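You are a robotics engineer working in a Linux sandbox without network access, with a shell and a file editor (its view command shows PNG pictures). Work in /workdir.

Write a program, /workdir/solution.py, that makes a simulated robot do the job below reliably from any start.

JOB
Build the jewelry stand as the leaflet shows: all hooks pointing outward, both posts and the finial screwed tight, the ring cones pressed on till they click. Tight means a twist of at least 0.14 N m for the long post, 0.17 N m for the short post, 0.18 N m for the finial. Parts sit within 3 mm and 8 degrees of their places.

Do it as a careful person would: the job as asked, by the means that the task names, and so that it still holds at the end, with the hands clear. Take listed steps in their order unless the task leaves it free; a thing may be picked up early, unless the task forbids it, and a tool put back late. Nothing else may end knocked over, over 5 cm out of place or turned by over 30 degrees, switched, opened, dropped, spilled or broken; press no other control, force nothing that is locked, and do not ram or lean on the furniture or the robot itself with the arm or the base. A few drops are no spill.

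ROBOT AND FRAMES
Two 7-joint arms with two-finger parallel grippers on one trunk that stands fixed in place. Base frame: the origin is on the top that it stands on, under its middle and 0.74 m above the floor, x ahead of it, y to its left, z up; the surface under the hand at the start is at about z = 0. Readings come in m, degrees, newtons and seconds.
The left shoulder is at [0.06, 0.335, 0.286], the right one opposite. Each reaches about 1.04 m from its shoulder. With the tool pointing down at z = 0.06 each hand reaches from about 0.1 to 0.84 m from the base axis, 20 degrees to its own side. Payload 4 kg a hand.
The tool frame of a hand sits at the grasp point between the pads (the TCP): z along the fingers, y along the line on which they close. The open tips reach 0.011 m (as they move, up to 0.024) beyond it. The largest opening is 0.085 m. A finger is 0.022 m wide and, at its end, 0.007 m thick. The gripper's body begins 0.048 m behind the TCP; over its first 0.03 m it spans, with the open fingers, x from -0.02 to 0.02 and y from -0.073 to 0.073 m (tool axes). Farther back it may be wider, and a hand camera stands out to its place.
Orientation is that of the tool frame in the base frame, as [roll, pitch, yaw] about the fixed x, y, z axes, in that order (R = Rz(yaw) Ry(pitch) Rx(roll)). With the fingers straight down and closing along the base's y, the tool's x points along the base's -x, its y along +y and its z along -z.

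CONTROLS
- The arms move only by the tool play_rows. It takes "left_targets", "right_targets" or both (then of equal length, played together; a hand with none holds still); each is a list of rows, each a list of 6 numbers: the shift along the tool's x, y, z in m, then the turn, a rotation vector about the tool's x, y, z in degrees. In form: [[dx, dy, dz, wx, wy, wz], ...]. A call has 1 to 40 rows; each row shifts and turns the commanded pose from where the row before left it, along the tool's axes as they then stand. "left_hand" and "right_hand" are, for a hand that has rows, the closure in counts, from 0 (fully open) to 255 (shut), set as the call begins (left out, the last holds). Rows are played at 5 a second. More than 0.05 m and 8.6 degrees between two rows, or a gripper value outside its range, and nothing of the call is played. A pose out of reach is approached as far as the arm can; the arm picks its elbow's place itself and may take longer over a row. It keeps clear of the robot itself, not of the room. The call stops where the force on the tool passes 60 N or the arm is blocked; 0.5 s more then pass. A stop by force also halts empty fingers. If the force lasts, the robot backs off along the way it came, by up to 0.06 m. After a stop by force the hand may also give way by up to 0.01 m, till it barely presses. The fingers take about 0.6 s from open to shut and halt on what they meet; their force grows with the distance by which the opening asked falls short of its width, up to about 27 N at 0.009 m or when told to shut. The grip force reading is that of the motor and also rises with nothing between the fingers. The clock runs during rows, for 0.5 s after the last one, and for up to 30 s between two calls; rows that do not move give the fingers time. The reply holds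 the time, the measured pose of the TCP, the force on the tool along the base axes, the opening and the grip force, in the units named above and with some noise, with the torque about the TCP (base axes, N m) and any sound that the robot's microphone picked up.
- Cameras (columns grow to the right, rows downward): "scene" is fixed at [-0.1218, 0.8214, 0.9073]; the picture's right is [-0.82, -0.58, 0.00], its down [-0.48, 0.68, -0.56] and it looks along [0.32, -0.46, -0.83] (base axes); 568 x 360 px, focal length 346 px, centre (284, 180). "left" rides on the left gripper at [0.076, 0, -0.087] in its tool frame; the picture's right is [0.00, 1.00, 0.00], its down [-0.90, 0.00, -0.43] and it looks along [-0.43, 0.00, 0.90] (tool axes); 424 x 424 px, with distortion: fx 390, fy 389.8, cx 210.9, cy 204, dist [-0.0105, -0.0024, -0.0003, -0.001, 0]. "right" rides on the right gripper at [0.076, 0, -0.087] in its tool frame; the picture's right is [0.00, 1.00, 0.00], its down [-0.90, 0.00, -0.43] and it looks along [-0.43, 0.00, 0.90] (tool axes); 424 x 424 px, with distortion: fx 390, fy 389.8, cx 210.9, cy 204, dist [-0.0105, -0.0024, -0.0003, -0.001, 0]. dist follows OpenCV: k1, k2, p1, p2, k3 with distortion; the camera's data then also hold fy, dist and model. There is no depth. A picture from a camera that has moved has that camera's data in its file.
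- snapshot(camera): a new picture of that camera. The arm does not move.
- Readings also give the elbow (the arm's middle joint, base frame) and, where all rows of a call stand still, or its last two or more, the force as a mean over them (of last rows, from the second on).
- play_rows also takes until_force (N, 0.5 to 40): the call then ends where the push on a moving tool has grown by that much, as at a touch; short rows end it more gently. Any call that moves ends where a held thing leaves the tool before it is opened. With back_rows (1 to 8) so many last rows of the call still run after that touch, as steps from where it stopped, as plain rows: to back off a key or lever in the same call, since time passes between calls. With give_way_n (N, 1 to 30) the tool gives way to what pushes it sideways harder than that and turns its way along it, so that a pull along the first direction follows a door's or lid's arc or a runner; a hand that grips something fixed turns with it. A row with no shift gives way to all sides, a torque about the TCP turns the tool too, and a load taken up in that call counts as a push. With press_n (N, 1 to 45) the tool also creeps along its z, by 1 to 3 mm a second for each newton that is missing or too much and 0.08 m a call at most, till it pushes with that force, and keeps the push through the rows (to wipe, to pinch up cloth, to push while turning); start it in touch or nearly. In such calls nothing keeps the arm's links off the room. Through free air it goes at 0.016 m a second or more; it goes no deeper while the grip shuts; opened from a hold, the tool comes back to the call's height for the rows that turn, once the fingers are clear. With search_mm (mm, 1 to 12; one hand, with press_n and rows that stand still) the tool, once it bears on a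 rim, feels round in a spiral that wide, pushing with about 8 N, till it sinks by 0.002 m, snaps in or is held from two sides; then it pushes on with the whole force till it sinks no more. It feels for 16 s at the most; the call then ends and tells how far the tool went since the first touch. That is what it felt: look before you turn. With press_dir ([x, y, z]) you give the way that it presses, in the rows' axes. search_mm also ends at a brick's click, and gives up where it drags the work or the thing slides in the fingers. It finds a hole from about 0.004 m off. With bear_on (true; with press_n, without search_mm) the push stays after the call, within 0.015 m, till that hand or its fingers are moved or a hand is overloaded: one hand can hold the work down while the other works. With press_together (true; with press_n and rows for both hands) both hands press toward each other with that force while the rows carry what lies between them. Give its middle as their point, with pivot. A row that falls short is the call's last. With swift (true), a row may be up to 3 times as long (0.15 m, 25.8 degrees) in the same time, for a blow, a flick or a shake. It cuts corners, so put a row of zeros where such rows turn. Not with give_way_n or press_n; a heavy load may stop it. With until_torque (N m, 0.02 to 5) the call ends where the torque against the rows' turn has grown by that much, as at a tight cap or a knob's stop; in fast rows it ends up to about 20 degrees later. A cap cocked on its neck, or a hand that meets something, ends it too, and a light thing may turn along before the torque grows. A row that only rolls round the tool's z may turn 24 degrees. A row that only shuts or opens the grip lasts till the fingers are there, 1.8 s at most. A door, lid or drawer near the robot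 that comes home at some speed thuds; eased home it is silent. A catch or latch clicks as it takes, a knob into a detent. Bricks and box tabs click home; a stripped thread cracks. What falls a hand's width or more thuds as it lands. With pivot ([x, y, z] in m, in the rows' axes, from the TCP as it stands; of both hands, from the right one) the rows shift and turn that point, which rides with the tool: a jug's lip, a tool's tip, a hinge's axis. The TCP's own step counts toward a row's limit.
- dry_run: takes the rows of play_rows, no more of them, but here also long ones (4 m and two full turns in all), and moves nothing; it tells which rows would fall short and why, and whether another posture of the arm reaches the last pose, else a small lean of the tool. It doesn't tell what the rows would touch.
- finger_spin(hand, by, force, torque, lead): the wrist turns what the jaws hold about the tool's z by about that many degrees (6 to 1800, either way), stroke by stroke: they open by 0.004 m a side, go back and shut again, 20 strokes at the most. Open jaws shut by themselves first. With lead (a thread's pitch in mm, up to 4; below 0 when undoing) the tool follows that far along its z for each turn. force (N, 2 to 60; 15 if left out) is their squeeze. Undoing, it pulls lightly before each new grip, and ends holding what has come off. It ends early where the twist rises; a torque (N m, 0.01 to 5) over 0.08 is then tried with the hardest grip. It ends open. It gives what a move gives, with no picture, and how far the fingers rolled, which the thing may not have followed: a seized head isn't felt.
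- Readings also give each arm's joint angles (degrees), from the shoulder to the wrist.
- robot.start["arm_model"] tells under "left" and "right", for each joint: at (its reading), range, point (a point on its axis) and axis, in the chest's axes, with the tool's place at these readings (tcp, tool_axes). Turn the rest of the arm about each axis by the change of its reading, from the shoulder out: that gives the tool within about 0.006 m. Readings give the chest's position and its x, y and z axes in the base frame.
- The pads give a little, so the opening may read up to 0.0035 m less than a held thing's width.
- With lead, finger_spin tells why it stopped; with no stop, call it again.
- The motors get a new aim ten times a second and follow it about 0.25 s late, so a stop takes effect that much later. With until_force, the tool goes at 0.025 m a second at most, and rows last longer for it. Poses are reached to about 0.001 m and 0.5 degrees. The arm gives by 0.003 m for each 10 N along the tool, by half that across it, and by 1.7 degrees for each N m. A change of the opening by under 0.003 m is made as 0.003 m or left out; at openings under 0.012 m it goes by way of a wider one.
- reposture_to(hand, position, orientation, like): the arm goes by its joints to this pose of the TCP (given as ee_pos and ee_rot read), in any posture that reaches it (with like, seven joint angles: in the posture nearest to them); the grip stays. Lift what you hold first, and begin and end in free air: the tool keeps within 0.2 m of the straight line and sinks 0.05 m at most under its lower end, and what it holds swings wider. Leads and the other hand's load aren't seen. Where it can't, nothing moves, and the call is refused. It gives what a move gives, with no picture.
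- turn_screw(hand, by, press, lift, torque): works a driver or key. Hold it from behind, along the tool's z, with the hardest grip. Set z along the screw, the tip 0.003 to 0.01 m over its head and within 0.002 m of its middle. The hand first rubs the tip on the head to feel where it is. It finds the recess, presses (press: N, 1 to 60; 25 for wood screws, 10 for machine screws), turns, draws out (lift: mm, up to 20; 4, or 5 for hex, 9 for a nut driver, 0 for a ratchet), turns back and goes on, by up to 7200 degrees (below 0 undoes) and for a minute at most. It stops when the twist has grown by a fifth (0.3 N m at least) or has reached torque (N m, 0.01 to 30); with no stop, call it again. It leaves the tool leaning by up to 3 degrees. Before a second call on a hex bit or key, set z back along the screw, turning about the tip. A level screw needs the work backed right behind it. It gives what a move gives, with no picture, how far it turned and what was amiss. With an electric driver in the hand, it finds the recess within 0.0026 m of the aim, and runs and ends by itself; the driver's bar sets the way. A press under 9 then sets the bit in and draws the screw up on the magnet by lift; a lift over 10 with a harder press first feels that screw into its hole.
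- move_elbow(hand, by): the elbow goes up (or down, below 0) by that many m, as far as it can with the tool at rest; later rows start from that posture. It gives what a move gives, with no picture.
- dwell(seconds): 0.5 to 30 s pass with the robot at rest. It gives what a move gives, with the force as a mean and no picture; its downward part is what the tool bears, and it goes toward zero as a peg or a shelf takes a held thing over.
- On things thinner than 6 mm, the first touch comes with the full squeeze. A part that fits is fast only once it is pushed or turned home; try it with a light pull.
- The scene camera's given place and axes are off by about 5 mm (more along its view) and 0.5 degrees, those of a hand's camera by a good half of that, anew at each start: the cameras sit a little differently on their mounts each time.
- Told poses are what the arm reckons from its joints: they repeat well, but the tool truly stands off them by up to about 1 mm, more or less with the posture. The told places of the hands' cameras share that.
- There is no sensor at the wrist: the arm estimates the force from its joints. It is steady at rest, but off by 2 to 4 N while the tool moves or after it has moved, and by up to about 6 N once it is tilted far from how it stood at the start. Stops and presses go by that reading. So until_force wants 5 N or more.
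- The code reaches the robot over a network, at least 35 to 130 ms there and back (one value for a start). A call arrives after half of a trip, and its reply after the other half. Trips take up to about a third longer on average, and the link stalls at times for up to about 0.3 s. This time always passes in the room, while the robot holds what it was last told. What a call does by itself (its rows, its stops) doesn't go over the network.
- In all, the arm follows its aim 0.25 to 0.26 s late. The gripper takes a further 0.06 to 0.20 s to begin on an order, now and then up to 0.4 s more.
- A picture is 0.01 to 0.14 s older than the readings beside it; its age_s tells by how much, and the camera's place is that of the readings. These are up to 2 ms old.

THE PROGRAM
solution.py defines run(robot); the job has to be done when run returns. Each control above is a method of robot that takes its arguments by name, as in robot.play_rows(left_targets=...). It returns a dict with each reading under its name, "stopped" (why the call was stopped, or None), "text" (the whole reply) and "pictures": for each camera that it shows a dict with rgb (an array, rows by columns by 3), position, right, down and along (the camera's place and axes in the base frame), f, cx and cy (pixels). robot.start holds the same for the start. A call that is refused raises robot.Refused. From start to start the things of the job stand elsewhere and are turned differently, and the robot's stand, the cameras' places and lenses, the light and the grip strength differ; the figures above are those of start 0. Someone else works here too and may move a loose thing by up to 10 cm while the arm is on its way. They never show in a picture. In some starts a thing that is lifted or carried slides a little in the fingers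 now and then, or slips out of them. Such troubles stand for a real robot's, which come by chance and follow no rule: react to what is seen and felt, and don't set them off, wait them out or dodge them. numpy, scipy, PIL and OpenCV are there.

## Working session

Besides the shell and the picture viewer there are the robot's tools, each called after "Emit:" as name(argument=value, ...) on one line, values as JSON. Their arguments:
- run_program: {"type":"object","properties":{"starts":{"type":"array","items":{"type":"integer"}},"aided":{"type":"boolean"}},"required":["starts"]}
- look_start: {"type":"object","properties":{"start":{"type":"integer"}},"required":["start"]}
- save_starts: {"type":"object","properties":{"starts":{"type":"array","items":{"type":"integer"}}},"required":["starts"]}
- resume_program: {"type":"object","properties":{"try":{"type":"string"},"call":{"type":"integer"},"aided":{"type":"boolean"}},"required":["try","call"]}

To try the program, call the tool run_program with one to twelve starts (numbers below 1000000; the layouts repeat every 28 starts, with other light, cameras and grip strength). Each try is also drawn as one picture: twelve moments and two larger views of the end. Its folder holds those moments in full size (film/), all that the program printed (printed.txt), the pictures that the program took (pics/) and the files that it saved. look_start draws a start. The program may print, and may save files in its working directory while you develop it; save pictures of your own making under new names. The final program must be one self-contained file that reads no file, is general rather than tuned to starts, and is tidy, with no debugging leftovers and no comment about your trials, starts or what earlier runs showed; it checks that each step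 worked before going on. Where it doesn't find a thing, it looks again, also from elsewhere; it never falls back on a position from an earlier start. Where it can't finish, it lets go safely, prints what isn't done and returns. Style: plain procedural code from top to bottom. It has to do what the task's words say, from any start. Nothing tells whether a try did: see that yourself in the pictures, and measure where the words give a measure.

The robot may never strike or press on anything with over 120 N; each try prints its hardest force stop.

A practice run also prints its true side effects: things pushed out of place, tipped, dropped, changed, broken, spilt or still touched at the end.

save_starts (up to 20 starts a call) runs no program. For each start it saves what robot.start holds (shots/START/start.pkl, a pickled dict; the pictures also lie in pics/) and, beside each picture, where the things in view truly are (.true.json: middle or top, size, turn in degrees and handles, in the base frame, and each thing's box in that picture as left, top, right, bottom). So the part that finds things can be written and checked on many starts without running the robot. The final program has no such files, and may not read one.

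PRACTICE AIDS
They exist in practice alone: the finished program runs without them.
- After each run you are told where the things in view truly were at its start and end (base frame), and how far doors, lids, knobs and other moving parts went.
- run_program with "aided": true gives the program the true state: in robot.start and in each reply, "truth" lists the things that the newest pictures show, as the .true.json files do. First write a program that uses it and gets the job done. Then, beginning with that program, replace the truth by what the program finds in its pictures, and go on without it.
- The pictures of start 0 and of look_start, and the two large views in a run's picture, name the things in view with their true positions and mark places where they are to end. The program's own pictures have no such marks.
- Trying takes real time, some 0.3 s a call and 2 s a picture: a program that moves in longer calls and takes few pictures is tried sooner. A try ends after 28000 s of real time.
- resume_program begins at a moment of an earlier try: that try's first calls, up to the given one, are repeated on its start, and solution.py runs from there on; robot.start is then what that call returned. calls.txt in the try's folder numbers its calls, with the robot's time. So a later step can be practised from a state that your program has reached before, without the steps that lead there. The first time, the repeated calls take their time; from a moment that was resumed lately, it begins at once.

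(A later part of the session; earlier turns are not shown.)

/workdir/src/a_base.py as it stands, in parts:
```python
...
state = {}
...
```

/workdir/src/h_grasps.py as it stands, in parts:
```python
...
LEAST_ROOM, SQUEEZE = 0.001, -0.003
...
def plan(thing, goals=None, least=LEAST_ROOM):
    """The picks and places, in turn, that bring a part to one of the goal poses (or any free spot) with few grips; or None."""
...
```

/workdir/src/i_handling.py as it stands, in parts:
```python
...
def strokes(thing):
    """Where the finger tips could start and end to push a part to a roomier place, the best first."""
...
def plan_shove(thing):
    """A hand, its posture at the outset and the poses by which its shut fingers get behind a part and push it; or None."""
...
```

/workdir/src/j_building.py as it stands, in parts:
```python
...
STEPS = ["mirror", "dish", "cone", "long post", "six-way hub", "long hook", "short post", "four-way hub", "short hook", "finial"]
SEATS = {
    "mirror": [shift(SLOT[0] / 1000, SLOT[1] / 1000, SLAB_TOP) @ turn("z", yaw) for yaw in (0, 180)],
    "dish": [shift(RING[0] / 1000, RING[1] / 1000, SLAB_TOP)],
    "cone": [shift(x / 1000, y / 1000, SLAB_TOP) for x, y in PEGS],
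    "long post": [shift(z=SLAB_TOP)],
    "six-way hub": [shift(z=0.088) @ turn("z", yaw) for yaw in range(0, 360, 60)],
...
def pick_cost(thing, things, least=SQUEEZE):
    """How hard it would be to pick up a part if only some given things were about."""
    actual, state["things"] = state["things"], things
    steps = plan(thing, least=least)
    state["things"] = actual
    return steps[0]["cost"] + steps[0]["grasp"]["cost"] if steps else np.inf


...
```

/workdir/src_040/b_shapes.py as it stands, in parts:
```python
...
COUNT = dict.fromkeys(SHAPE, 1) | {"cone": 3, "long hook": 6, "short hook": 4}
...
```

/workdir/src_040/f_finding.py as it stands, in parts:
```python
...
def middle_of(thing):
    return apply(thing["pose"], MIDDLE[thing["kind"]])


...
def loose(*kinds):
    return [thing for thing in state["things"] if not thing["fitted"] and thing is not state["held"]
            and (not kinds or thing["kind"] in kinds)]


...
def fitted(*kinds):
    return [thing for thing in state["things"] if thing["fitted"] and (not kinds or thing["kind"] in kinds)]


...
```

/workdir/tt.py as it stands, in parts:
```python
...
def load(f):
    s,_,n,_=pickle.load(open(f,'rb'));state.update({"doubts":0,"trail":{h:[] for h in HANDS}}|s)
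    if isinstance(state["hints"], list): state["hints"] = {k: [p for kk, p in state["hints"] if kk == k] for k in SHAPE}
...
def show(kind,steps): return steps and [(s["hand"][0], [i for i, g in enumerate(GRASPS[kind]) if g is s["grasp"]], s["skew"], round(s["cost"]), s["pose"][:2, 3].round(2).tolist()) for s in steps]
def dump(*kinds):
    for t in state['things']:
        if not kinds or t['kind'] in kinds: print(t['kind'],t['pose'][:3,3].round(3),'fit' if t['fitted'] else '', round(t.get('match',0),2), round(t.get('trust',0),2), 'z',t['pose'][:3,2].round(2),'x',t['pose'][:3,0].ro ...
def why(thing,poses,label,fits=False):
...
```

```bash
cd /workdir && ./lg.sh 044_start1172 205 275 all | cut -c1-210; ./lg.sh 044_start1172 2150 2400 | grep -v picture | head -40; cat tt.py; cat src/h_grasps.py
```

```text
  206.4   #78 play_r r {'uforce': 6} [0.1949, -0.5848, 0.027] F [0.4, -1.3, 2.8] w 0.0236  
  207.4   #79 play_r r {'hand': 155} [0.1948, -0.5847, 0.0269] F [0.0, -0.6, 0.9] w 0.0336  
  209.1   #80 play_r r  [0.1944, -0.585, 0.087] F [0.3, -0.7, 0.5] w 0.0336  
  209.1 CHECKPOINT mirror 80
  209.1 RESCUE finial [ 0.1644 -0.3403  0.0133] inf 80.3906
  214.1   #81 repost r  [0.1718, -0.3425, 0.0855] F [-0.4, 0.2, 1.1] w 0.0336 1.0 
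  215.4   #82 play_r r {'hand': 0} [0.1719, -0.3426, 0.0855] F [-0.4, 0.3, 1.0] w 0.0852  
  215.4   #83 picture 26 right
  215.4 spot finial 0.8298 1.0 [ 0.171  -0.3438  0.0136]
  218.8   #84 play_r r {'hand': 146} [0.1704, -0.3432, 0.0553] F [0.0, -0.3, 0.5] w 0.036  
  221.0   #85 play_r r {'uforce': 10} [0.1705, -0.3442, 0.0255] F [0.4, 0.3, 1.5] w 0.036  
  222.1   #86 play_r r {'hand': 255} [0.1706, -0.3443, 0.0256] F [0.5, -0.3, 1.8] w 0.0268  
  222.1 gripped 0.0268 0.0266 [ 0.0002  0.0006 -0.0003]
  225.2   #88 play_r r {'hand': 0} [0.1701, -0.3438, 0.0529] F [-0.9, 0.0, 0.7] w 0.0852  
  225.2   #88 DROP play_rows ['left_ee_pos: [0.409, 0.3305, 0.5088]', 'left_gripper_width: 0.0852', 'right_ee_pos: [0.1701, -0.3438, 0.0529]', 'right_gripper_width: 0.0852']
  225.2 TROUBLE the finial slipped out of the fingers
  225.2 CHECKPOINT mirror 88
  228.6   #89 repost r  [0.233, -0.3407, 0.2641] F [0.4, -0.2, 1.3] w 0.0852 1.0 
  228.6   #90 picture 27 right
  228.6 CHECKPOINT mirror 90
  228.6 RESCUE finial [ 0.1445 -0.3323  0.0133] inf 57.8269
  235.8   #91 repost r  [0.1439, -0.3453, 0.0866] F [0.1, 0.3, 1.4] w 0.0852 0.0 
  235.8   #92 picture 28 right
  235.8 spot finial 0.5713 1.0 [ 0.1453 -0.3276  0.0132]
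  239.7   #93 repost r  [0.2059, -0.356, 0.1745] F [-0.1, -0.1, 0.5] w 0.0852 3.0 
  239.7   #94 picture 29 right
  242.4   #95 repost r  [0.1565, -0.4003, 0.1747] F [0.2, -1.1, 0.1] w 0.0852 3.0 
  242.4   #96 picture 30 right
  242.4 EXAMINED finial 0.9286 [-0.5624  0.1496 -0.7785 -0.329  -0.2787  0.018 ]
  242.4 TROUBLE the finial does not look as expected
  242.4 CHECKPOINT mirror 96
  242.4 RESCUE finial [ 0.1451 -0.3352  0.0158] inf 552.9405
  249.1   #97 repost r  [0.2349, -0.6332, 0.5096] F [-0.4, -0.9, 2.0] w 0.0852 10.0 
  253.4   #98 repost l  [0.4599, -0.0526, 0.3348] F [1.3, -1.4, 0.7] w 0.0852 2.0 
  253.4   REFUSED reposture_to [ 0.15  -0.335  0.089] [ 72.  56.   0.  63. -27.  57. -98.] from [ 37.  28.   0.  66. -12.  78. -28.] reposture_to was refused: it found no way there; nothing 
  256.0   #99 repost l  [0.3398, -0.2288, 0.2191] F [2.3, -1.8, 0.7] w 0.0852 0.0 
  256.0   REFUSED reposture_to [ 0.15  -0.335  0.089] [ 72.  56.   0.  63. -27.  57. -98.] from [ 55.  42.   1.  65. -20.  68. -63.] reposture_to was refused: it found no way there; nothing 
  257.7   #100 repost l  [0.2513, -0.2934, 0.1559] F [2.9, -3.3, 0.3] w 0.0852 1.0 
  257.7   REFUSED reposture_to [ 0.15  -0.335  0.089] [ 72.  56.   0.  63. -27.  57. -98.] from [ 64.  49.   1.  64. -25.  63. -80.] reposture_to was refused: it found no way there; nothing 
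  259.0   #101 repost l  [0.2024, -0.3173, 0.123] F [1.9, -1.6, 0.5] w 0.0852 1.0 
  259.0   REFUSED reposture_to [ 0.15  -0.335  0.089] [ 72.  56.   0.  63. -27.  57. -98.] from [ 68.  52.   2.  63. -27.  61. -89.] reposture_to was refused: it found no way there; nothing 
  259.0 travel reposture_to was refused: it found no way there; nothing moved
  260.1   #102 repost l  [0.1717, -0.3129, 0.1217] F [1.3, -1.5, 0.1] w 0.0852 0.0 
  260.1   REFUSED reposture_to [ 0.15  -0.335  0.089] [ 72.  56.   0.  63. -27.  57. -98.] from [ 70.  51.   0.  67. -27.  58. -93.] reposture_to was refused: it found no way there; nothing 
  261.1   #103 repost l  [0.1614, -0.3242, 0.1055] F [1.9, -1.5, -0.2] w 0.0852 0.0 
  261.1   REFUSED reposture_to [ 0.15  -0.335  0.089] [ 72.  56.   0.  63. -27.  57. -98.] from [ 71.  53.   0.  65. -27.  58. -96.] reposture_to was refused: it found no way there; nothing 
  262.1   #104 repost l  [0.1567, -0.3293, 0.0977] F [1.4, -1.8, -0.1] w 0.0852 1.0 
  262.1   REFUSED reposture_to [ 0.15  -0.335  0.089] [ 72.  56.   0.  63. -27.  57. -98.] from [ 71.  54.   0.  64. -28.  57. -96.] reposture_to was refused: it found no way there; nothing 
  262.9   #105 repost l  [0.154, -0.3326, 0.0936] F [1.2, -1.3, -0.6] w 0.0852 0.0 
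  262.9   REFUSED reposture_to [ 0.15  -0.335  0.089] [ 72.  56.   0.  63. -27.  57. -98.] from [ 72.  55.   0.  63. -28.  58. -97.] reposture_to was refused: it found no way there; nothing 
  262.9 travel reposture_to was refused: it found no way there; nothing moved
  263.9   #106 repost l  [0.1532, -0.3329, 0.1075] F [1.4, -0.9, -1.1] w 0.0852 1.0 
  263.9   REFUSED reposture_to [ 0.152 -0.334  0.106] [ 72.  54.   0.  62. -27.  59. -98.] from [ 72.  54.   1.  63. -28.  59. -98.] reposture_to was refused: it found no way there; nothing 
  264.7   #107 repost l  [0.1534, -0.333, 0.1074] F [1.4, -0.9, -1.1] w 0.0852 0.0 
  264.7   REFUSED reposture_to [ 0.152 -0.334  0.106] [ 72.  54.   0.  62. -27.  59. -98.] from [ 72.  54.   1.  63. -28.  59. -98.] reposture_to was refused: it found no way there; nothing 
  265.5   #108 repost l  [0.1534, -0.333, 0.1075] F [1.3, -0.9, -1.1] w 0.0852 0.0 
  265.5   REFUSED reposture_to [ 0.152 -0.334  0.106] [ 72.  54.   0.  62. -27.  59. -98.] from [ 72.  54.   1.  63. -28.  59. -98.] reposture_to was refused: it found no way there; nothing 
  266.3   #109 repost l  [0.1534, -0.333, 0.1075] F [1.3, -0.9, -1.1] w 0.0852 0.0 
  266.3   REFUSED reposture_to [ 0.152 -0.334  0.106] [ 72.  54.   0.  62. -27.  59. -98.] from [ 72.  54.   1.  63. -28.  59. -98.] reposture_to was refused: it found no way there; nothing 
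  266.3 travel reposture_to was refused: it found no way there; nothing moved
  266.3 TROUBLE the left arm finds no clear way
  266.3 CHECKPOINT mirror 109
  266.3 PLAN mirror [('l', [0], 0, 17, [0.37, -0.14]), ('l', [0], 0, 15, [0.33, -0.25])]
 2194.1 TROUBLE a finial was missing
 2194.1 CHECKPOINT finial 843
 2199.3 TROUBLE there was no way to fit a finial
 2199.3 CHECKPOINT finial 845
 2278.7 TROUBLE a finial was missing
 2278.7 CHECKPOINT finial 875
 2285.4 TROUBLE there was no way to fit a finial
 2285.4 CHECKPOINT finial 878
 2361.7 TROUBLE a finial was missing
 2361.7 CHECKPOINT finial 904
 2373.7 TROUBLE there was no way to fit a finial
 2373.7 CHECKPOINT finial 906
exec(open('dv.py').read())
def note(*a):
    if os.environ.get('V'): print(*a)
def checkpoint(*a,**k): pass
def load(f):
    s,_,n,_=pickle.load(open(f,'rb'));state.update({"doubts":0,"trail":{h:[] for h in HANDS}}|s)
    if isinstance(state["hints"], list): state["hints"] = {k: [p for kk, p in state["hints"] if kk == k] for k in SHAPE}
def last(run): return sorted(glob.glob(f'runs/{run}/c*.pkl'))[-1]
def show(kind,steps): return steps and [(s["hand"][0], [i for i, g in enumerate(GRASPS[kind]) if g is s["grasp"]], s["skew"], round(s["cost"]), s["pose"][:2, 3].round(2).tolist()) for s in steps]
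def dump(*kinds):
    for t in state['things']:
        if not kinds or t['kind'] in kinds: print(t['kind'],t['pose'][:3,3].round(3),'fit' if t['fitted'] else '', round(t.get('match',0),2), round(t.get('trust',0),2), 'z',t['pose'][:3,2].round(2),'x',t['pose'][:3,0].round(2))
def why(thing,poses,label,fits=False):
    pts={h:with_other_arm(obstacles(without=thing),h) for h in HANDS}
    for h in HANDS:
        out=[]
        for i,g in enumerate(GRASPS[thing['kind']]):
            if fits and not g['fits']: continue
            c,j=reach_costs(h,g,np.array(poses))
            for k in np.flatnonzero(np.isfinite(c)):
                out.append((i,round(c[k]),round(1000*posture_clearance(h,j[k,0],g['shape'],pts[h])),round(1000*posture_clearance(h,j[k,1],OPEN_HAND,pts[h]))))
        print(label,h,sorted(out,key=lambda o:-min(o[2],o[3]))[:8])


# ---------------------------------------------------------------- grasps and plans

GAPE, SKEW_GAPE = 0.010, 0.018
HOVER = 0.06
REGRIP_COST = 600
LEAST_ROOM, SQUEEZE = 0.001, -0.003
OPEN_HAND = hand_shape(OPEN)


def grasps_at(tip, back, closing, width, fits, cost=0, gape=GAPE):
    """Both ways to take a part with the finger tips' middle at a point (in mm) and the hand lying back along a direction."""
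    width, back = width / 1000, np.array(back, float)
    tools = [make_pose(np.array(tip) / 1000 + tip_reach(width) * back, np.array([np.cross(y, -back), y, -back]).T)
             for y in (np.array(closing, float), -np.array(closing, float))]
    return [{"tool": tool, "width": width, "fits": fits, "cost": cost, "gape": gape, "shape": hand_shape(width + gape),
             "may skew": False, "lengthwise": False} for tool in tools]


def sin_cos(degrees):
    return np.sin(np.radians(degrees)), np.cos(np.radians(degrees))


def pad_dip(lean):
    """How far, in mm, a leaning pad's corner lies below the middle of its tip."""
    sin, cos = sin_cos(abs(lean))
    return 5.75 * sin + 5.3 * (1 - cos)


def grasps_from_above(height, width, yaws=(0,), gape=GAPE):
    found = []
    for lean in (0, 15, -15, 30, -30):
        sin, cos = sin_cos(lean)
        for yaw in yaws:
            axes = turn("z", yaw)[:3, :3]
            found += grasps_at(axes @ [6 * sin, 0, height + pad_dip(lean)], axes @ [-sin, 0, cos], axes[:, 1], width, True, 4 * abs(lean), gape)
    return found


def round_grasps(radius, height, tilt=90, most_slant=0):
    """From the top for fitting; aslant to stand the part up or to shift it."""
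    found = grasps_at((0, 0, max(2.8, height - 2)), (0, 0, 1), (0, 1, 0), 2 * radius, True)
    for slant in (20, 38, 45, 52, 70, 130, 110, 90):
        sin, cos = sin_cos(slant)
        tip = (min(6, radius - 2.5 - pad_dip(90 - slant) + (tilt - 90) / 10), 0, max(height, pad_dip(slant) + 2.5))
        found += grasps_at(tip, (-sin, 0, cos), (0, 1, 0), 2 * radius, slant <= most_slant, 900 * (slant <= most_slant))
    return [grasp | {"may skew": True} for grasp in found]


def side_grasps(kind, *places):
    """Where something lies close beside a round part, it is shifted by some other place, given by height and radius."""
    found, rest = [], RESTS[kind][1]
    for height, radius in places:
        along, _, above = 1000 * apply(rest, [0, 0, height / 1000])
        for lean in (0, 25, -25):
            sin, cos = sin_cos(lean)
            found += grasps_at((along, 0, max(above - 5, 2.5 + pad_dip(lean))), (sin, 0, cos), (0, 1, 0), 2 * radius, False, 500)
    return [grasp | {"tool": inverse(rest) @ grasp["tool"]} for grasp in found]


def end_grasps(kind):
    """Where there is no room beside a lying round part, it is shifted by its two ends."""
    rest, found = RESTS[kind][1], []
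    along = 1000 * np.vstack(placed(SHAPE[kind], rest))[:, 0]
    for lean in (0, 20, -20, 35, -35):
        sin, cos = sin_cos(lean)
        tip = ((along.min() + along.max()) / 2, -7 * np.sign(lean), (1.5 if kind == "cone" else 4) + pad_dip(lean))
        found += grasps_at(tip, (0, sin, cos), (1, 0, 0), np.ptp(along), False, 400)
    return [grasp | {"tool": inverse(rest) @ grasp["tool"]} for grasp in found]


def hook_grasps():
    """A lying hook is taken aslant by its block, clear of its rod, so that a quarter turn stands it up in the hand."""
    found = []
    for side in (1, -1):
        for slant in (45, 52, 38, 0, 20, -20, -45, 58, -58):
            sin, cos = sin_cos(slant)
            cost = 2 * abs(slant - 45) * (slant > 30) + 300 * (abs(slant) > 55)
            found += grasps_at((0, side * 2.8 * cos, 9.6 + 2.8 * sin), (0, side * cos, sin), (1, 0, 0), 14, 30 < slant < 55, cost)
        for slant in (0, 25, -25):
            sin, cos = sin_cos(slant)
            found += grasps_at((0, side * (pad_dip(slant) + 2), 2), (0, side * cos, sin), (1, 0, 0), 14, False, 250)
        for lean in (0, 25, -25, 45, -45, 58, -58):
            sin, cos = sin_cos(lean)
            found += grasps_at((-2 * sin, side * (pad_dip(lean) - 4), 3.1), (sin, side * cos, 0), (0, 0, 1), 29.8, False, 30 + 4 * max(0, abs(lean) - 25))
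    for lean in (0, 20, -20, 45, -45):
        sin, cos = sin_cos(lean)
        found += grasps_at((-2 * sin, 0, 5 + pad_dip(lean)), (sin, 0, cos), (0, 1, 0), 14, True, abs(lean) + 4 * max(0, abs(lean) - 20))
    return found


def toppled_hook_grasps():
    """A hook may also lie on the back of its block, with its rod in the air."""
    found = []
    for lean in (45, 35, 20, 0, -20, -45):
        sin, cos = sin_cos(lean)
        found += grasps_at((pad_dip(lean) - 4.5, 0, 9 - 4 * sin), (cos, 0, sin), (0, 1, 0), 14, lean > 30, 350 - lean)
    for side in (1, -1):
        sin, cos = sin_cos(45)
        found += grasps_at((1.3, 1.3 * side, 3.1), (cos, side * sin, 0), (0, 0, 1), 29.8, False, 300)
    return found


def mirror_grasps():
    """A mirror that has fallen over is taken aslant across its rim."""
    found = grasps_from_above(54, 8)
    for side in (1, -1):
        for slant in (45, 35, 55):
            sin, cos = sin_cos(slant)
            found += grasps_at((0, side * (pad_dip(slant) - 2.3), 50 - 6 * sin), (0, side * cos, sin), (1, 0, 0), 63.7, True, 300 + 4 * abs(slant - 45))
    return found


GRASPS = {
    "mirror": mirror_grasps(),
    "dish": grasps_from_above(10, 54.6),
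    "cone": side_grasps("cone", (33, 10)) + end_grasps("cone") + round_grasps(12, 0, 101, 20),
    "long post": side_grasps("long post", (8, 12.4), (25, 12.4), (68, 12.4)) + round_grasps(12.4, 48),
    "short post": side_grasps("short post", (2, 12.4), (38, 12.4), (62, 3.9)) + end_grasps("short post") + round_grasps(12.4, 20),
    "finial": side_grasps("finial", (29, 9.9)) + end_grasps("finial") + round_grasps(13.3, 0),
    "six-way hub": grasps_from_above(14, 26, (0, 30, 60, 90, 120, 150), 0.007),
    "four-way hub": grasps_from_above(14, 26, (0, 45, 90, 135), 0.007),
    "long hook": hook_grasps() + toppled_hook_grasps(),
    "short hook": hook_grasps() + toppled_hook_grasps(),
}


def backed(tools, grasp, height=HOVER):
    """The way to and from a grasp: straight up or, to get under the stand's hooks, along the fingers."""
    return tools @ shift(z=-1.7 * height) if grasp["lengthwise"] else raised(tools, height)


def alike(kind, pose, step=20):
    """The poses that a part cannot be told from."""
    if kind in ROUND and is_upright(pose):
        return [pose @ turn("z", yaw) for yaw in range(0, 360, step)]
    return [pose]


def skewed(thing, angle):
    """The pose that a lying part takes when jaws close on it askew."""
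    pivot = shift(*(middle_of(thing) if thing["kind"] in HOOKS else apply(thing["pose"], GRASPS[thing["kind"]][-1]["tool"][:3, 3])))
    return pivot @ turn("z", angle) @ inverse(pivot) @ thing["pose"]


def free_spots(thing):
    """Roomy places on the table, near the part or near the slab, where a part can be put down for a new grip."""
    cells, points = grid(0.02, 0), obstacles(without=thing)
    cells = cells[(inside(cells, state["edges"]) > 0.09) & (FEET.query(cells[:, :2])[0] > 0.19)]
    room, from_post = cKDTree(points[points[:, 2] < 0.15, :2]).query(cells[:, :2])[0], np.linalg.norm(cells - state["slab"]["pose"][:3, 3], axis=1)
    room[from_post < 0.18] = 0
    detour = np.linalg.norm(cells - middle_of(thing), axis=1) + from_post + 4 * np.maximum(0.22 - leeway(cells), 0)
    merit = np.where(room > (0.075 if "hub" in thing["kind"] or "long" in thing["kind"] else 0.05), np.minimum(room, 0.09) - 0.1 * detour, -9)
    left, right = [np.abs(np.linalg.norm(cells[:, :2] - SHOULDER[hand][:2], axis=1) - 0.46) < 0.22 for hand in HANDS]
    spots = []
    for zone in [left & right] * 8 + [left & ~right, right & ~left] * 5:
        if merit[zone].max(initial=-9) > -9:
            spots.append(cells[zone][np.argmax(merit[zone])])
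            merit[np.linalg.norm(cells - spots[-1], axis=1) < 0.09] = -9
    return spots


def way_stations(thing):
    """The poses in which a part can rest between two grips, in groups of poses that are alike."""
    kind, stations = thing["kind"], []
    for spot in [] if thing["fitted"] else free_spots(thing):
        for rest in STEADY_RESTS[kind]:
            yaws = [0] if kind in ROUND and is_upright(rest) else range(0, 2 * PERIOD[kind] if "hub" in kind else 360, 30)
            stations += [alike(kind, shift(*spot) @ turn("z", yaw) @ rest, 30) for yaw in yaws]
    return stations


def reach_costs(hand, grasp, poses):
    """For a grasp on a part at many poses: how awkward it is for the arm, and its postures there and above."""
    tools = poses @ grasp["tool"]
    costs, joints = np.full(len(tools), np.inf), np.zeros((len(tools), 2, 7))
    chosen = np.flatnonzero((tools[:, 2, 2] < -0.42) & (np.abs(tools[:, 2, 1]) < 0.56))
    chosen = chosen[floor_room(tools[chosen], grasp["shape"]) > 0.002]
    for failed_hand, failed in state["failed"]:
        if failed_hand == hand:
            chosen = chosen[np.abs((tools[chosen] - failed) * [1, 1, 1, 15]).max((1, 2), initial=0) > 0.25]
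    if len(chosen):
        down, above = solve_arm(hand, tools[chosen]), solve_arm(hand, backed(tools[chosen], grasp))
        bend, roll, pitch, spin = np.abs(down[..., 3:]).transpose(2, 0, 1)
        awkward = 0.3 * (roll + spin) + 5 * np.maximum(25 - pitch, 0) + 2 * np.maximum(roll - 90, 0) + 8 * np.maximum(np.abs(bend - 92) - 43, 0)
        awkward += 10 * np.maximum(np.maximum(roll, spin) - 155, 0) + 15 * np.maximum(pitch - 103, 0)
        awkward += 1000 * np.abs(tools[chosen, 2, 1:2])
        awkward = np.where(np.abs(above - down).max(2) < 40, awkward, np.inf)
        costs[chosen] = awkward.min(1)
        joints[chosen] = np.stack([down, above], 2)[np.arange(len(chosen)), awkward.argmin(1)]
    return costs, joints


def room_cost(hand, shape, joints, points, least):
    """What the lack of room at a grasp costs."""
    room = posture_clearance(hand, joints[0], shape, points)
    if room < least or posture_clearance(hand, joints[1], OPEN_HAND, points) < 0.003:
        return np.inf
    return 20000 * max(0, 0.008 - room) + 200000 * max(0, LEAST_ROOM - room)


def can_draw_out(kind, pose, grasp, shape, points):
    loaded = hand_shape(grasp["width"], placed(SHAPE[kind], inverse(grasp["tool"])))
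    return all(clearance(backed(pose @ grasp["tool"], grasp, height), solids, points) > 0
               for height in np.linspace(0.006, HOVER, 8) for solids in (shape, loaded))


def cheapest_chain(costs, grasp_costs):
    """From costs by station and hold: the pairs of them that lead from the first station to the last, or None."""
    ahead, onward = [costs[-1] + grasp_costs], []
    for _ in range(3):
        onward.append((costs[1:-1] + ahead[-1]).min(1) + REGRIP_COST)
        ahead.append(np.minimum(ahead[0], (costs[1:-1] + onward[-1][:, None]).min(0, initial=np.inf) + grasp_costs))
    chain, station = [], 0
    for level in (3, 2, 1, 0):
        hold = np.argmin(costs[station] + ahead[level])
        if np.isinf(costs[station, hold] + ahead[level][hold]):
            return None
        if ahead[0][hold] <= ahead[level][hold]:
            return chain + [(station, hold), (len(costs) - 1, hold)]
        chain += [(station, hold), (1 + np.argmin(costs[1:-1, hold] + onward[level - 1]), hold)]
        station = chain[-1][0]


def plan(thing, goals=None, least=LEAST_ROOM):
    """The picks and places, in turn, that bring a part to one of the goal poses (or any free spot) with few grips; or None."""
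    kind, points = thing["kind"], {hand: with_other_arm(obstacles(without=thing), hand) for hand in HANDS}
    holds = [(hand, grasp) for hand in HANDS for grasp in GRASPS[kind]]
    if least == SQUEEZE:
        holds += [(hand, grasp | {"lengthwise": True, "cost": grasp["cost"] + 300, "may skew": grasp["may skew"] or kind in HOOKS, "fits": False})
                  for hand, grasp in holds]
    skews = (15, -15, 30, -30) if kind in ROUND + HOOKS and not is_upright(thing["pose"]) else ()
    stations = [alike(kind, thing["pose"]) + [skewed(thing, angle) for angle in skews], *way_stations(thing)]
    stations.append([pose for goal in goals for pose in alike(kind, goal)] if goals else sum(stations[1:], []) or [thing["pose"]])
    poses, firsts = np.concatenate(stations), np.cumsum([0] + [len(station) for station in stations])
    if thing is state["held"]:
        holds.append((thing["hand"], thing["grasp"] | {"tool": inverse(thing["grip"]), "lengthwise": False}))
    costs, joints = [np.stack(table, 1) for table in zip(*[reach_costs(hand, grasp, poses) for hand, grasp in holds])]
    costs[firsts[-2]:, [bool(goals) and not grasp["fits"] for _, grasp in holds]] = np.inf
    costs[1:1 + len(skews)] += 200 + 10 * np.abs(skews).reshape(-1, 1) + [0 if grasp["may skew"] else np.inf for _, grasp in holds]
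    costs[:firsts[1]] += [80 * (OTHER[hand] not in state["parked"]) for hand, _ in holds]
    costs += 60 * np.linalg.norm(poses[:, :3, 3] - thing["pose"][:3, 3], axis=1, keepdims=True)
    checked = np.zeros(costs.shape, bool)
    if thing is state["held"]:
        costs[:firsts[1]], costs[0, -1], checked[0, -1] = np.inf, 0, True
    while chain := cheapest_chain(np.minimum.reduceat(costs, firsts[:-1]), np.array([grasp["cost"] for _, grasp in holds])):
        steps = [(firsts[station] + np.argmin(costs[firsts[station]:firsts[station + 1], hold]), hold) for station, hold in chain]
        if all(checked[step] for step in steps):
            return [{"hand": holds[hold][0], "grasp": holds[hold][1], "pose": poses[row], "joints": joints[row, hold, 1],
                     "skew": (0, *skews)[row] if row <= len(skews) else 0, "cost": costs[row, hold], "least": least} for row, hold in steps]
        for row, hold in steps:
            if not checked[row, hold]:
                hand, grasp = holds[hold]
                shape = hand_shape(grasp["width"] + GAPE + SKEW_GAPE) if 0 < row <= len(skews) else grasp["shape"]
                costs[row, hold] += room_cost(hand, shape, joints[row, hold], points[hand], least if row < firsts[1] else LEAST_ROOM)
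                if grasp["lengthwise"] and not can_draw_out(kind, poses[row], grasp, shape, points[hand]):
                    costs[row, hold] = np.inf
                checked[row, hold] = True
    return None
```

View /workdir/runs/044_start1172/film.png

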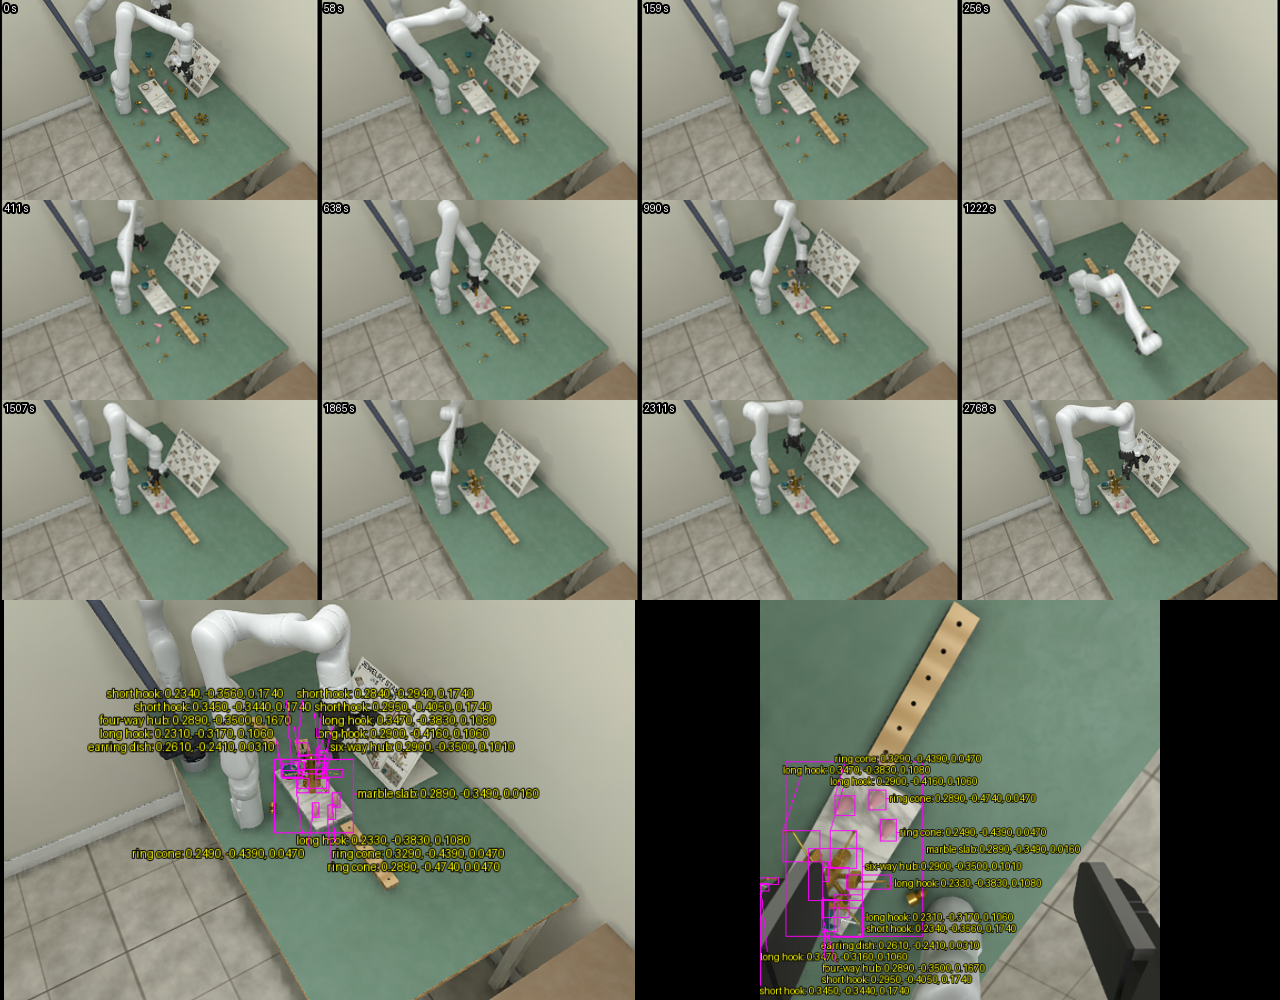

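```bash
cd /workdir && cat dv.py | head -20; cat src/d_room.py; cat > t77.py <<'E'
exec(open('tt.py').read())
import time
for c in ('0109','0843'):
    load(f'runs/044_start1172/c{c}.pkl')
    dump('finial')
    th=loose('finial')[0]
    state['failed']=[]
    print(show('finial',plan(th)),show('finial',plan(th,least=SQUEEZE)))
    why(th,[th['pose']],'pick')
    t=time.time();p=plan_shove(th);print('shove',p and (p[0],p[1].round(),p[2][3][:3,2:].round(3).T,p[2][-1][:3,3]),time.time()-t, len(strokes(th)))
E
python t77.py
```

```text
import pickle,glob,time,sys,json,os
for f in sorted(glob.glob('/workdir/src/[a-z]_*.py')): exec(compile(open(f).read(),f,'exec'))
from mont import mont
from truth import truth
np.set_printoptions(precision=4,suppress=True,linewidth=170)
def rpose(g,h): return make_pose(g[h+'_ee_pos'],Rotation.from_euler('xyz',g[h+'_ee_rot'],degrees=True).as_matrix())
def fresh():
    state.clear();state.update({'slab':None,'held':None,'table tint':{},'mount':{},'mount error':{}})
def told(p): return make_pose(p['position'],Rotation.from_matrix(np.array([p['right'],p['down'],p['along']]).T).as_matrix())
def old(path):
    r=pickle.load(open(path,'rb'));h=list(r['pictures'])[0];p=r['pictures'][h];g=r['reading']
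    state['mount'].setdefault(h,inverse(rpose(g,h))@told(p))
    v=make_view(h,p,g[h+'_gripper_width']);v['truth']=r.get('truth');return v
def bgr(v,z=1,g=.7): return cv2.resize((255*(v['rgb'][...,::-1]/255)**g).astype(np.uint8),None,fx=z,fy=z,interpolation=cv2.INTER_CUBIC)
def draw(im,v,solids,z=1,col=(0,0,255),free=None):
    for p in ((contour(v,solids,v['free'] if free is None else free)[1]+.5)*z-.5).round().astype(int): cv2.circle(im,tuple(map(int,p)),0,col,1)
def classes(v):
    im=np.zeros(v['rgb'].shape,np.float32)
    for k,c in dict(table=(0,70,0),brass=(0,200,255),wood=(30,70,150),pink=(255,0,255),teal=(255,200,0),metal=(120,0,0),pale=(120,120,120)).items(): im+=v[k][...,None]*c
    return (im*(0.4+0.6*v['free'][...,None])).clip(0,255).astype(np.uint8)


# ---------------------------------------------------------------- the room: table edges, the leaflet and low clutter

def grid(step, *heights):
    return np.stack(np.meshgrid(np.arange(-0.4, 1.1, step), np.arange(-1.2, 1.2, step), heights), -1).reshape(-1, 3)


def balls(points, radius):
    return np.c_[points, np.full(len(points), radius)]


def column(start, end, radius):
    return balls(np.linspace(start, end, 24), radius)


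ROBOT_BODY = np.vstack([balls(skin([lathe((0, 50), (45, 50)), block(-100, 67, -27, 27, 45, 106)], 0.008), 0.004),
                        column((0, 0, 0.1), (-0.25, 0, 0.8), 0.035),
                        *[column(SHOULDER[hand] * [1, 1, 0], SHOULDER[hand], 0.05) for hand in HANDS]])
FEET = cKDTree([(0, 0), SHOULDER["left"][:2], SHOULDER["right"][:2]])
FINE_GRID = grid(0.004, 0.001)
WITHIN_REACH = np.array([cell for cell in grid(0.02, 0) if 0.06 < FEET.query(cell[:2])[0] < 0.8])


def bare_table(view):
    return tidy((view["table"] > 0.5) & view["free"], 4)


def widen_table(view):
    """Adds what a view shows of the table to its known outline. Past the outline there may be a wall, except behind the robot."""
    shown = back_project(view, np.argwhere(bare_table(view)[::3, ::3])[:, ::-1] * 3.0, 0)[:, :2]
    points = np.vstack([state["table"], shown[np.linalg.norm(shown, axis=1) < 1.5]])
    hull = ConvexHull(points)
    state["table"], state["edges"] = points[hull.vertices], hull.equations
    state["walls"] = hull.equations[hull.equations[:, 0] > -0.6]


def inside(points, edges):
    """How far some points lie inside the nearest of some edges."""
    return -(points[:, :2] @ edges[:, :2].T + edges[:, 2]).max(1)


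def leeway(points):
    """How far inside the table's edges a part would stay if it fell from some points and bounced."""
    return inside(points, state["edges"]) - 0.5 * points[:, 2]


def map_leaflet(views):
    """Places the leaflet, as an obstacle, on the large patch of the table that is always hidden by something pale."""
    cells, slab = grid(0.01, 0), state["slab"]["pose"]
    local = np.abs(apply(inverse(slab), cells))
    cells = cells[(inside(cells, state["edges"]) > 0.03) & (local[:, :2] > [0.17, 0.09]).any(1) & (local.max(1) < 0.55)]
    hidden, bare = np.zeros((2, len(cells)), bool)
    for view in views:
        hidden |= pick_pixels(view["free"] & view["pale"], project(view, cells)) > 0
        bare |= pick_pixels(view["free"] & ~cv2.dilate(view["pale"], disc(1)), project(view, cells)) > 0
    cells = cells[hidden & ~bare & (FEET.query(cells[:, :2])[0] > 0.14)]
    crowd = cKDTree(cells).query_ball_point(cells, 0.12, return_length=True)
    if len(cells) == 0 or crowd.max() < 150:
        return
    core = cells[crowd > 0.8 * crowd.max()].mean(0)
    cells, options = cells[np.linalg.norm(cells - core, axis=1) < 0.28], []
    for yaw in heading(core - slab[:3, 3]) + np.arange(-50, 50):
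        local = apply(turn("z", -yaw), cells)
        front = np.percentile(local[:, 0], 1.5)
        foot = local[local[:, 0] < front + 0.03, 1]
        options.append((len(foot), turn("z", yaw) @ shift(front, np.median(foot))))
    pose = max(options, key=lambda option: option[0])[1]
    pose = fit([(view, "marble", LEAFLET, view["free"]) for view in views], pose, (10, 10, 0.1, 0.1, 0.1, 3), reaches=(16, 10, 5))[0]
    state["leaflet"] = apply(pose, skin(LEAFLET, 0.012))


def map_clutter(view):
    """Notes where a view shows something low on the table that is not a known part, such as a rack."""
    known = silhouette(view, [solid for thing in state["things"] for solid in placed(SHAPE[thing["kind"]], thing["pose"])])
    coloured = (sum(view[colour] for colour in ("wood", "metal", "pink", "teal")) > 0.5) & ~cv2.dilate(known, disc(5))
    stray = tidy(coloured, 2) | tidy(view["wood"] > 0.5, 3)
    near = np.flatnonzero(np.abs(FINE_GRID[:, :2] - view["eye"][:2, 3]).max(1) < 0.45)
    on_slab = (np.abs(apply(inverse(state["slab"]["pose"]), FINE_GRID[near])[:, :2]) < [0.15, 0.07]).all(1)
    near = near[(inside(FINE_GRID[near], state["edges"]) > 0.02) & ~on_slab]
    low, high = project(view, FINE_GRID[near]), project(view, FINE_GRID[near] + [0, 0, 0.013])
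    usable = view["free"] & ~view["pale"] & (stray | ~known)
    shown = (pick_pixels(usable, low) > 0) & (pick_pixels(usable, high) > 0)
    state["clutter"][near[shown]] = (pick_pixels(stray, low) & pick_pixels(stray, high))[shown]


def obstacles(without=None):
    """Everything to keep clear of but the arms, as points with a radius."""
    clutter = FINE_GRID[state["clutter"]]
    groups = [balls(state["leaflet"], 0.006), balls(clutter + [0, 0, 0.008], 0.002), balls(clutter + [0, 0, 0.016], 0.002)]
    groups += [balls(apply(thing["pose"], SKIN[thing["kind"]]), 0.0005) for thing in state["things"]
               if thing is not without and thing is not state["held"]]
    return np.vstack([ROBOT_BODY, *groups])


def with_other_arm(points, hand, joints=None):
    """Adds the other arm to some obstacles: in a given posture, or else parked."""
    other = OTHER[hand]
    elbow, wrist, tool = arm_chain(other, state["rest"][other] if joints is None else joints)
    return np.vstack([points, column(SHOULDER[other], elbow, 0.07), column(elbow, wrist, 0.055), column(wrist, tool[:3, 3], 0.1)])


def hand_shape(width, load=()):
    """The hand at an opening, with the solids that it holds: corners, boxes and the margins that they need."""
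    solids = pads(width) + finger_links(width) + HAND_BODY + list(load)
    margins = np.array([0.0] * 2 + [0.001] * 4 + [0.004] * len(HAND_BODY) + [0.0] * len(load))
    low, high = np.array([solid.min(0) for solid in solids]), np.array([solid.max(0) for solid in solids])
    return {"corners": np.vstack(solids), "corner margins": np.repeat(margins, [len(solid) for solid in solids]),
            "middles": (low + high) / 2, "halves": (high - low) / 2, "margins": margins}


def floor_room(tools, shape):
    """The room that a hand has above the table, counted five times over as the table's height is well known."""
    heights = tools[..., 2, :3] @ shape["corners"].T + tools[..., 2, 3:]
    return 5 * (heights - shape["corner margins"] - 0.001).min(-1)


def clearance(tool, shape, points, links=()):
    """The room in metres, up to 0.03, that a hand and some points on its arm have at a pose."""
    corners = apply(tool, shape["corners"])
    room = min(0.03, floor_room(tool, shape), inside(corners, state["walls"]).min())
    high = points[points[:, 2] > 0.1]
    for link in links:
        room = min(room, (np.linalg.norm(high[:, :3] - link, axis=1) - high[:, 3]).min() - 0.05, inside(link[None], state["walls"])[0] - 0.05)
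    points = points[points[:, 2] + points[:, 3] > corners[:, 2].min() - 0.03]
    points = points[np.abs(points[:, 0] - tool[0, 3]) < 0.45]
    local = (points[:, :3] - tool[:3, 3]) @ tool[:3, :3]
    near = (np.abs(local[:, 0]) < 0.13 + points[:, 3]) & (np.abs(local[:, 1]) < 0.11 + points[:, 3]) & (local[:, 2] < 0.15)
    local, radii = local[near].T.copy(), points[near, 3]
    for middle, half, margin in zip(shape["middles"], shape["halves"], shape["margins"]):
        beyond = np.abs(local - middle[:, None]) - half[:, None]
        distances = np.sqrt((np.maximum(beyond, 0) ** 2).sum(0)) + np.minimum(beyond.max(0), 0)
        room = min(room, (distances - radii).min(initial=1) - margin)
    return room


def posture_clearance(hand, joints, shape, points):
    elbow, wrist, tool = arm_chain(hand, joints)
    return clearance(tool, shape, points, (elbow, (elbow + wrist) / 2, (elbow + 3 * wrist) / 4))
finial [ 0.15  -0.329  0.018]  0.93 9 z [-0.56 -0.78 -0.28] x [ 0.13  0.25 -0.96]
[('l', [28], -15, 473, [0.15, -0.33]), ('l', [28], 0, 29, [0.18, 0.07])] [('l', [28], -15, 473, [0.15, -0.33]), ('l', [28], 0, 29, [0.18, 0.07])]
pick left [(28, 79, -4, -8), (29, 69, -10, -20), (4, 80, -36, -37), (5, 55, -36, -38), (30, 79, -35, -39), (31, 53, -35, -39)]
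pick right [(22, 260, -47, -49)]
shove ('left', array([-55.,  59.,   0.,  72., -51.,  66., 124.]), array([[-0.612, -0.354, -0.707],
       [ 0.165, -0.296,  0.025]]), array([ 0.1465, -0.4008,  0.0248])) 0.40456676483154297 26
finial [ 0.15  -0.329  0.018]  0.93 9 z [-0.56 -0.78 -0.28] x [ 0.13  0.25 -0.96]
None None
pick left [(28, 79, -20, -9), (29, 69, -20, -20), (4, 80, -36, -37), (5, 55, -36, -38), (30, 79, -35, -39), (31, 53, -35, -39)]
pick right [(22, 260, -47, -49)]
shove None 14.928943634033203 28
```

```bash
cd /workdir && cp -r src src_044 && cat > t78.py <<'E'
exec(open('tt.py').read())
import time
for d in sorted(glob.glob('runs/04[014]_*')):
    cs=sorted(glob.glob(d+'/c*.pkl'))
    load(cs[0])
    slab=state['slab']['pose']
    for thing in loose():
        if np.linalg.norm(middle_of(thing) - slab[:3, 3]) < 0.25:
            kinds = STEPS[:STEPS.index(thing["kind"]) + (COUNT[thing["kind"]] > 1)]
            stand = [{"kind": kind, "pose": slab @ seat, "fitted": True} for kind in kinds for seat in SEATS[kind][:COUNT[kind]]]
            later = pick_cost(thing, fitted() + stand, LEAST_ROOM)
            if later>150:
                now=pick_cost(thing,fitted())
                if later>=now+100:
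                    st=plan(thing,least=SQUEEZE)
                    if not st: print(d,thing['kind'],middle_of(thing).round(3),later,now,'NO PICK', bool(plan_shove(thing)),flush=True)
E
time python t78.py; cat sub.py
```

```text
runs/040_start1122 cone [ 0.149 -0.345  0.009] inf inf NO PICK False
runs/040_start1125 mirror [0.31  0.256 0.05 ] inf inf NO PICK True
runs/040_start1126 mirror [0.35  0.276 0.05 ] inf inf NO PICK True
runs/040_start1135 mirror [0.316 0.466 0.05 ] inf inf NO PICK True
runs/040_start1136 mirror [0.262 0.174 0.05 ] inf inf NO PICK True
runs/040_start1137 mirror [0.272 0.556 0.05 ] inf inf NO PICK True
runs/041_start1123 mirror [0.361 0.272 0.05 ] inf inf NO PICK True
runs/041_start1142 mirror [0.367 0.262 0.05 ] inf inf NO PICK True
runs/041_start1142 long hook [ 0.271 -0.156  0.007] inf inf NO PICK False
runs/041_start1147 mirror [0.326 0.167 0.05 ] inf inf NO PICK True
runs/044_start1153 mirror [0.312 0.258 0.05 ] inf inf NO PICK True
runs/044_start1165 mirror [0.273 0.555 0.05 ] inf inf NO PICK True
def sub(p,*pairs):
    p='/workdir/src/'+p+('' if p.endswith('.py') else '.py');s=open(p).read()
    for a,b in zip(pairs[::2],pairs[1::2]):
        assert s.count(a)==1,(p,s.count(a),a)
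        s=s.replace(a,b)
    open(p,'w').write(s)
def redef(p,name,text):
    import re
    p='/workdir/src/'+p+('' if p.endswith('.py') else '.py');s=open(p).read()
    m=re.search(r'^def '+name+r'\(.*?(?=\n\n\n|\Z)',s,re.S|re.M);assert m,name
    t=text.strip('\n')
    s=(s[:m.start()]+t+s[m.end():]) if t else (s[:m.start()].rstrip('\n')+s[m.end():])
    open(p,'w').write(s.rstrip('\n')+'\n')
real	3m29.080s
user	3m26.965s
sys	0m2.382s
```

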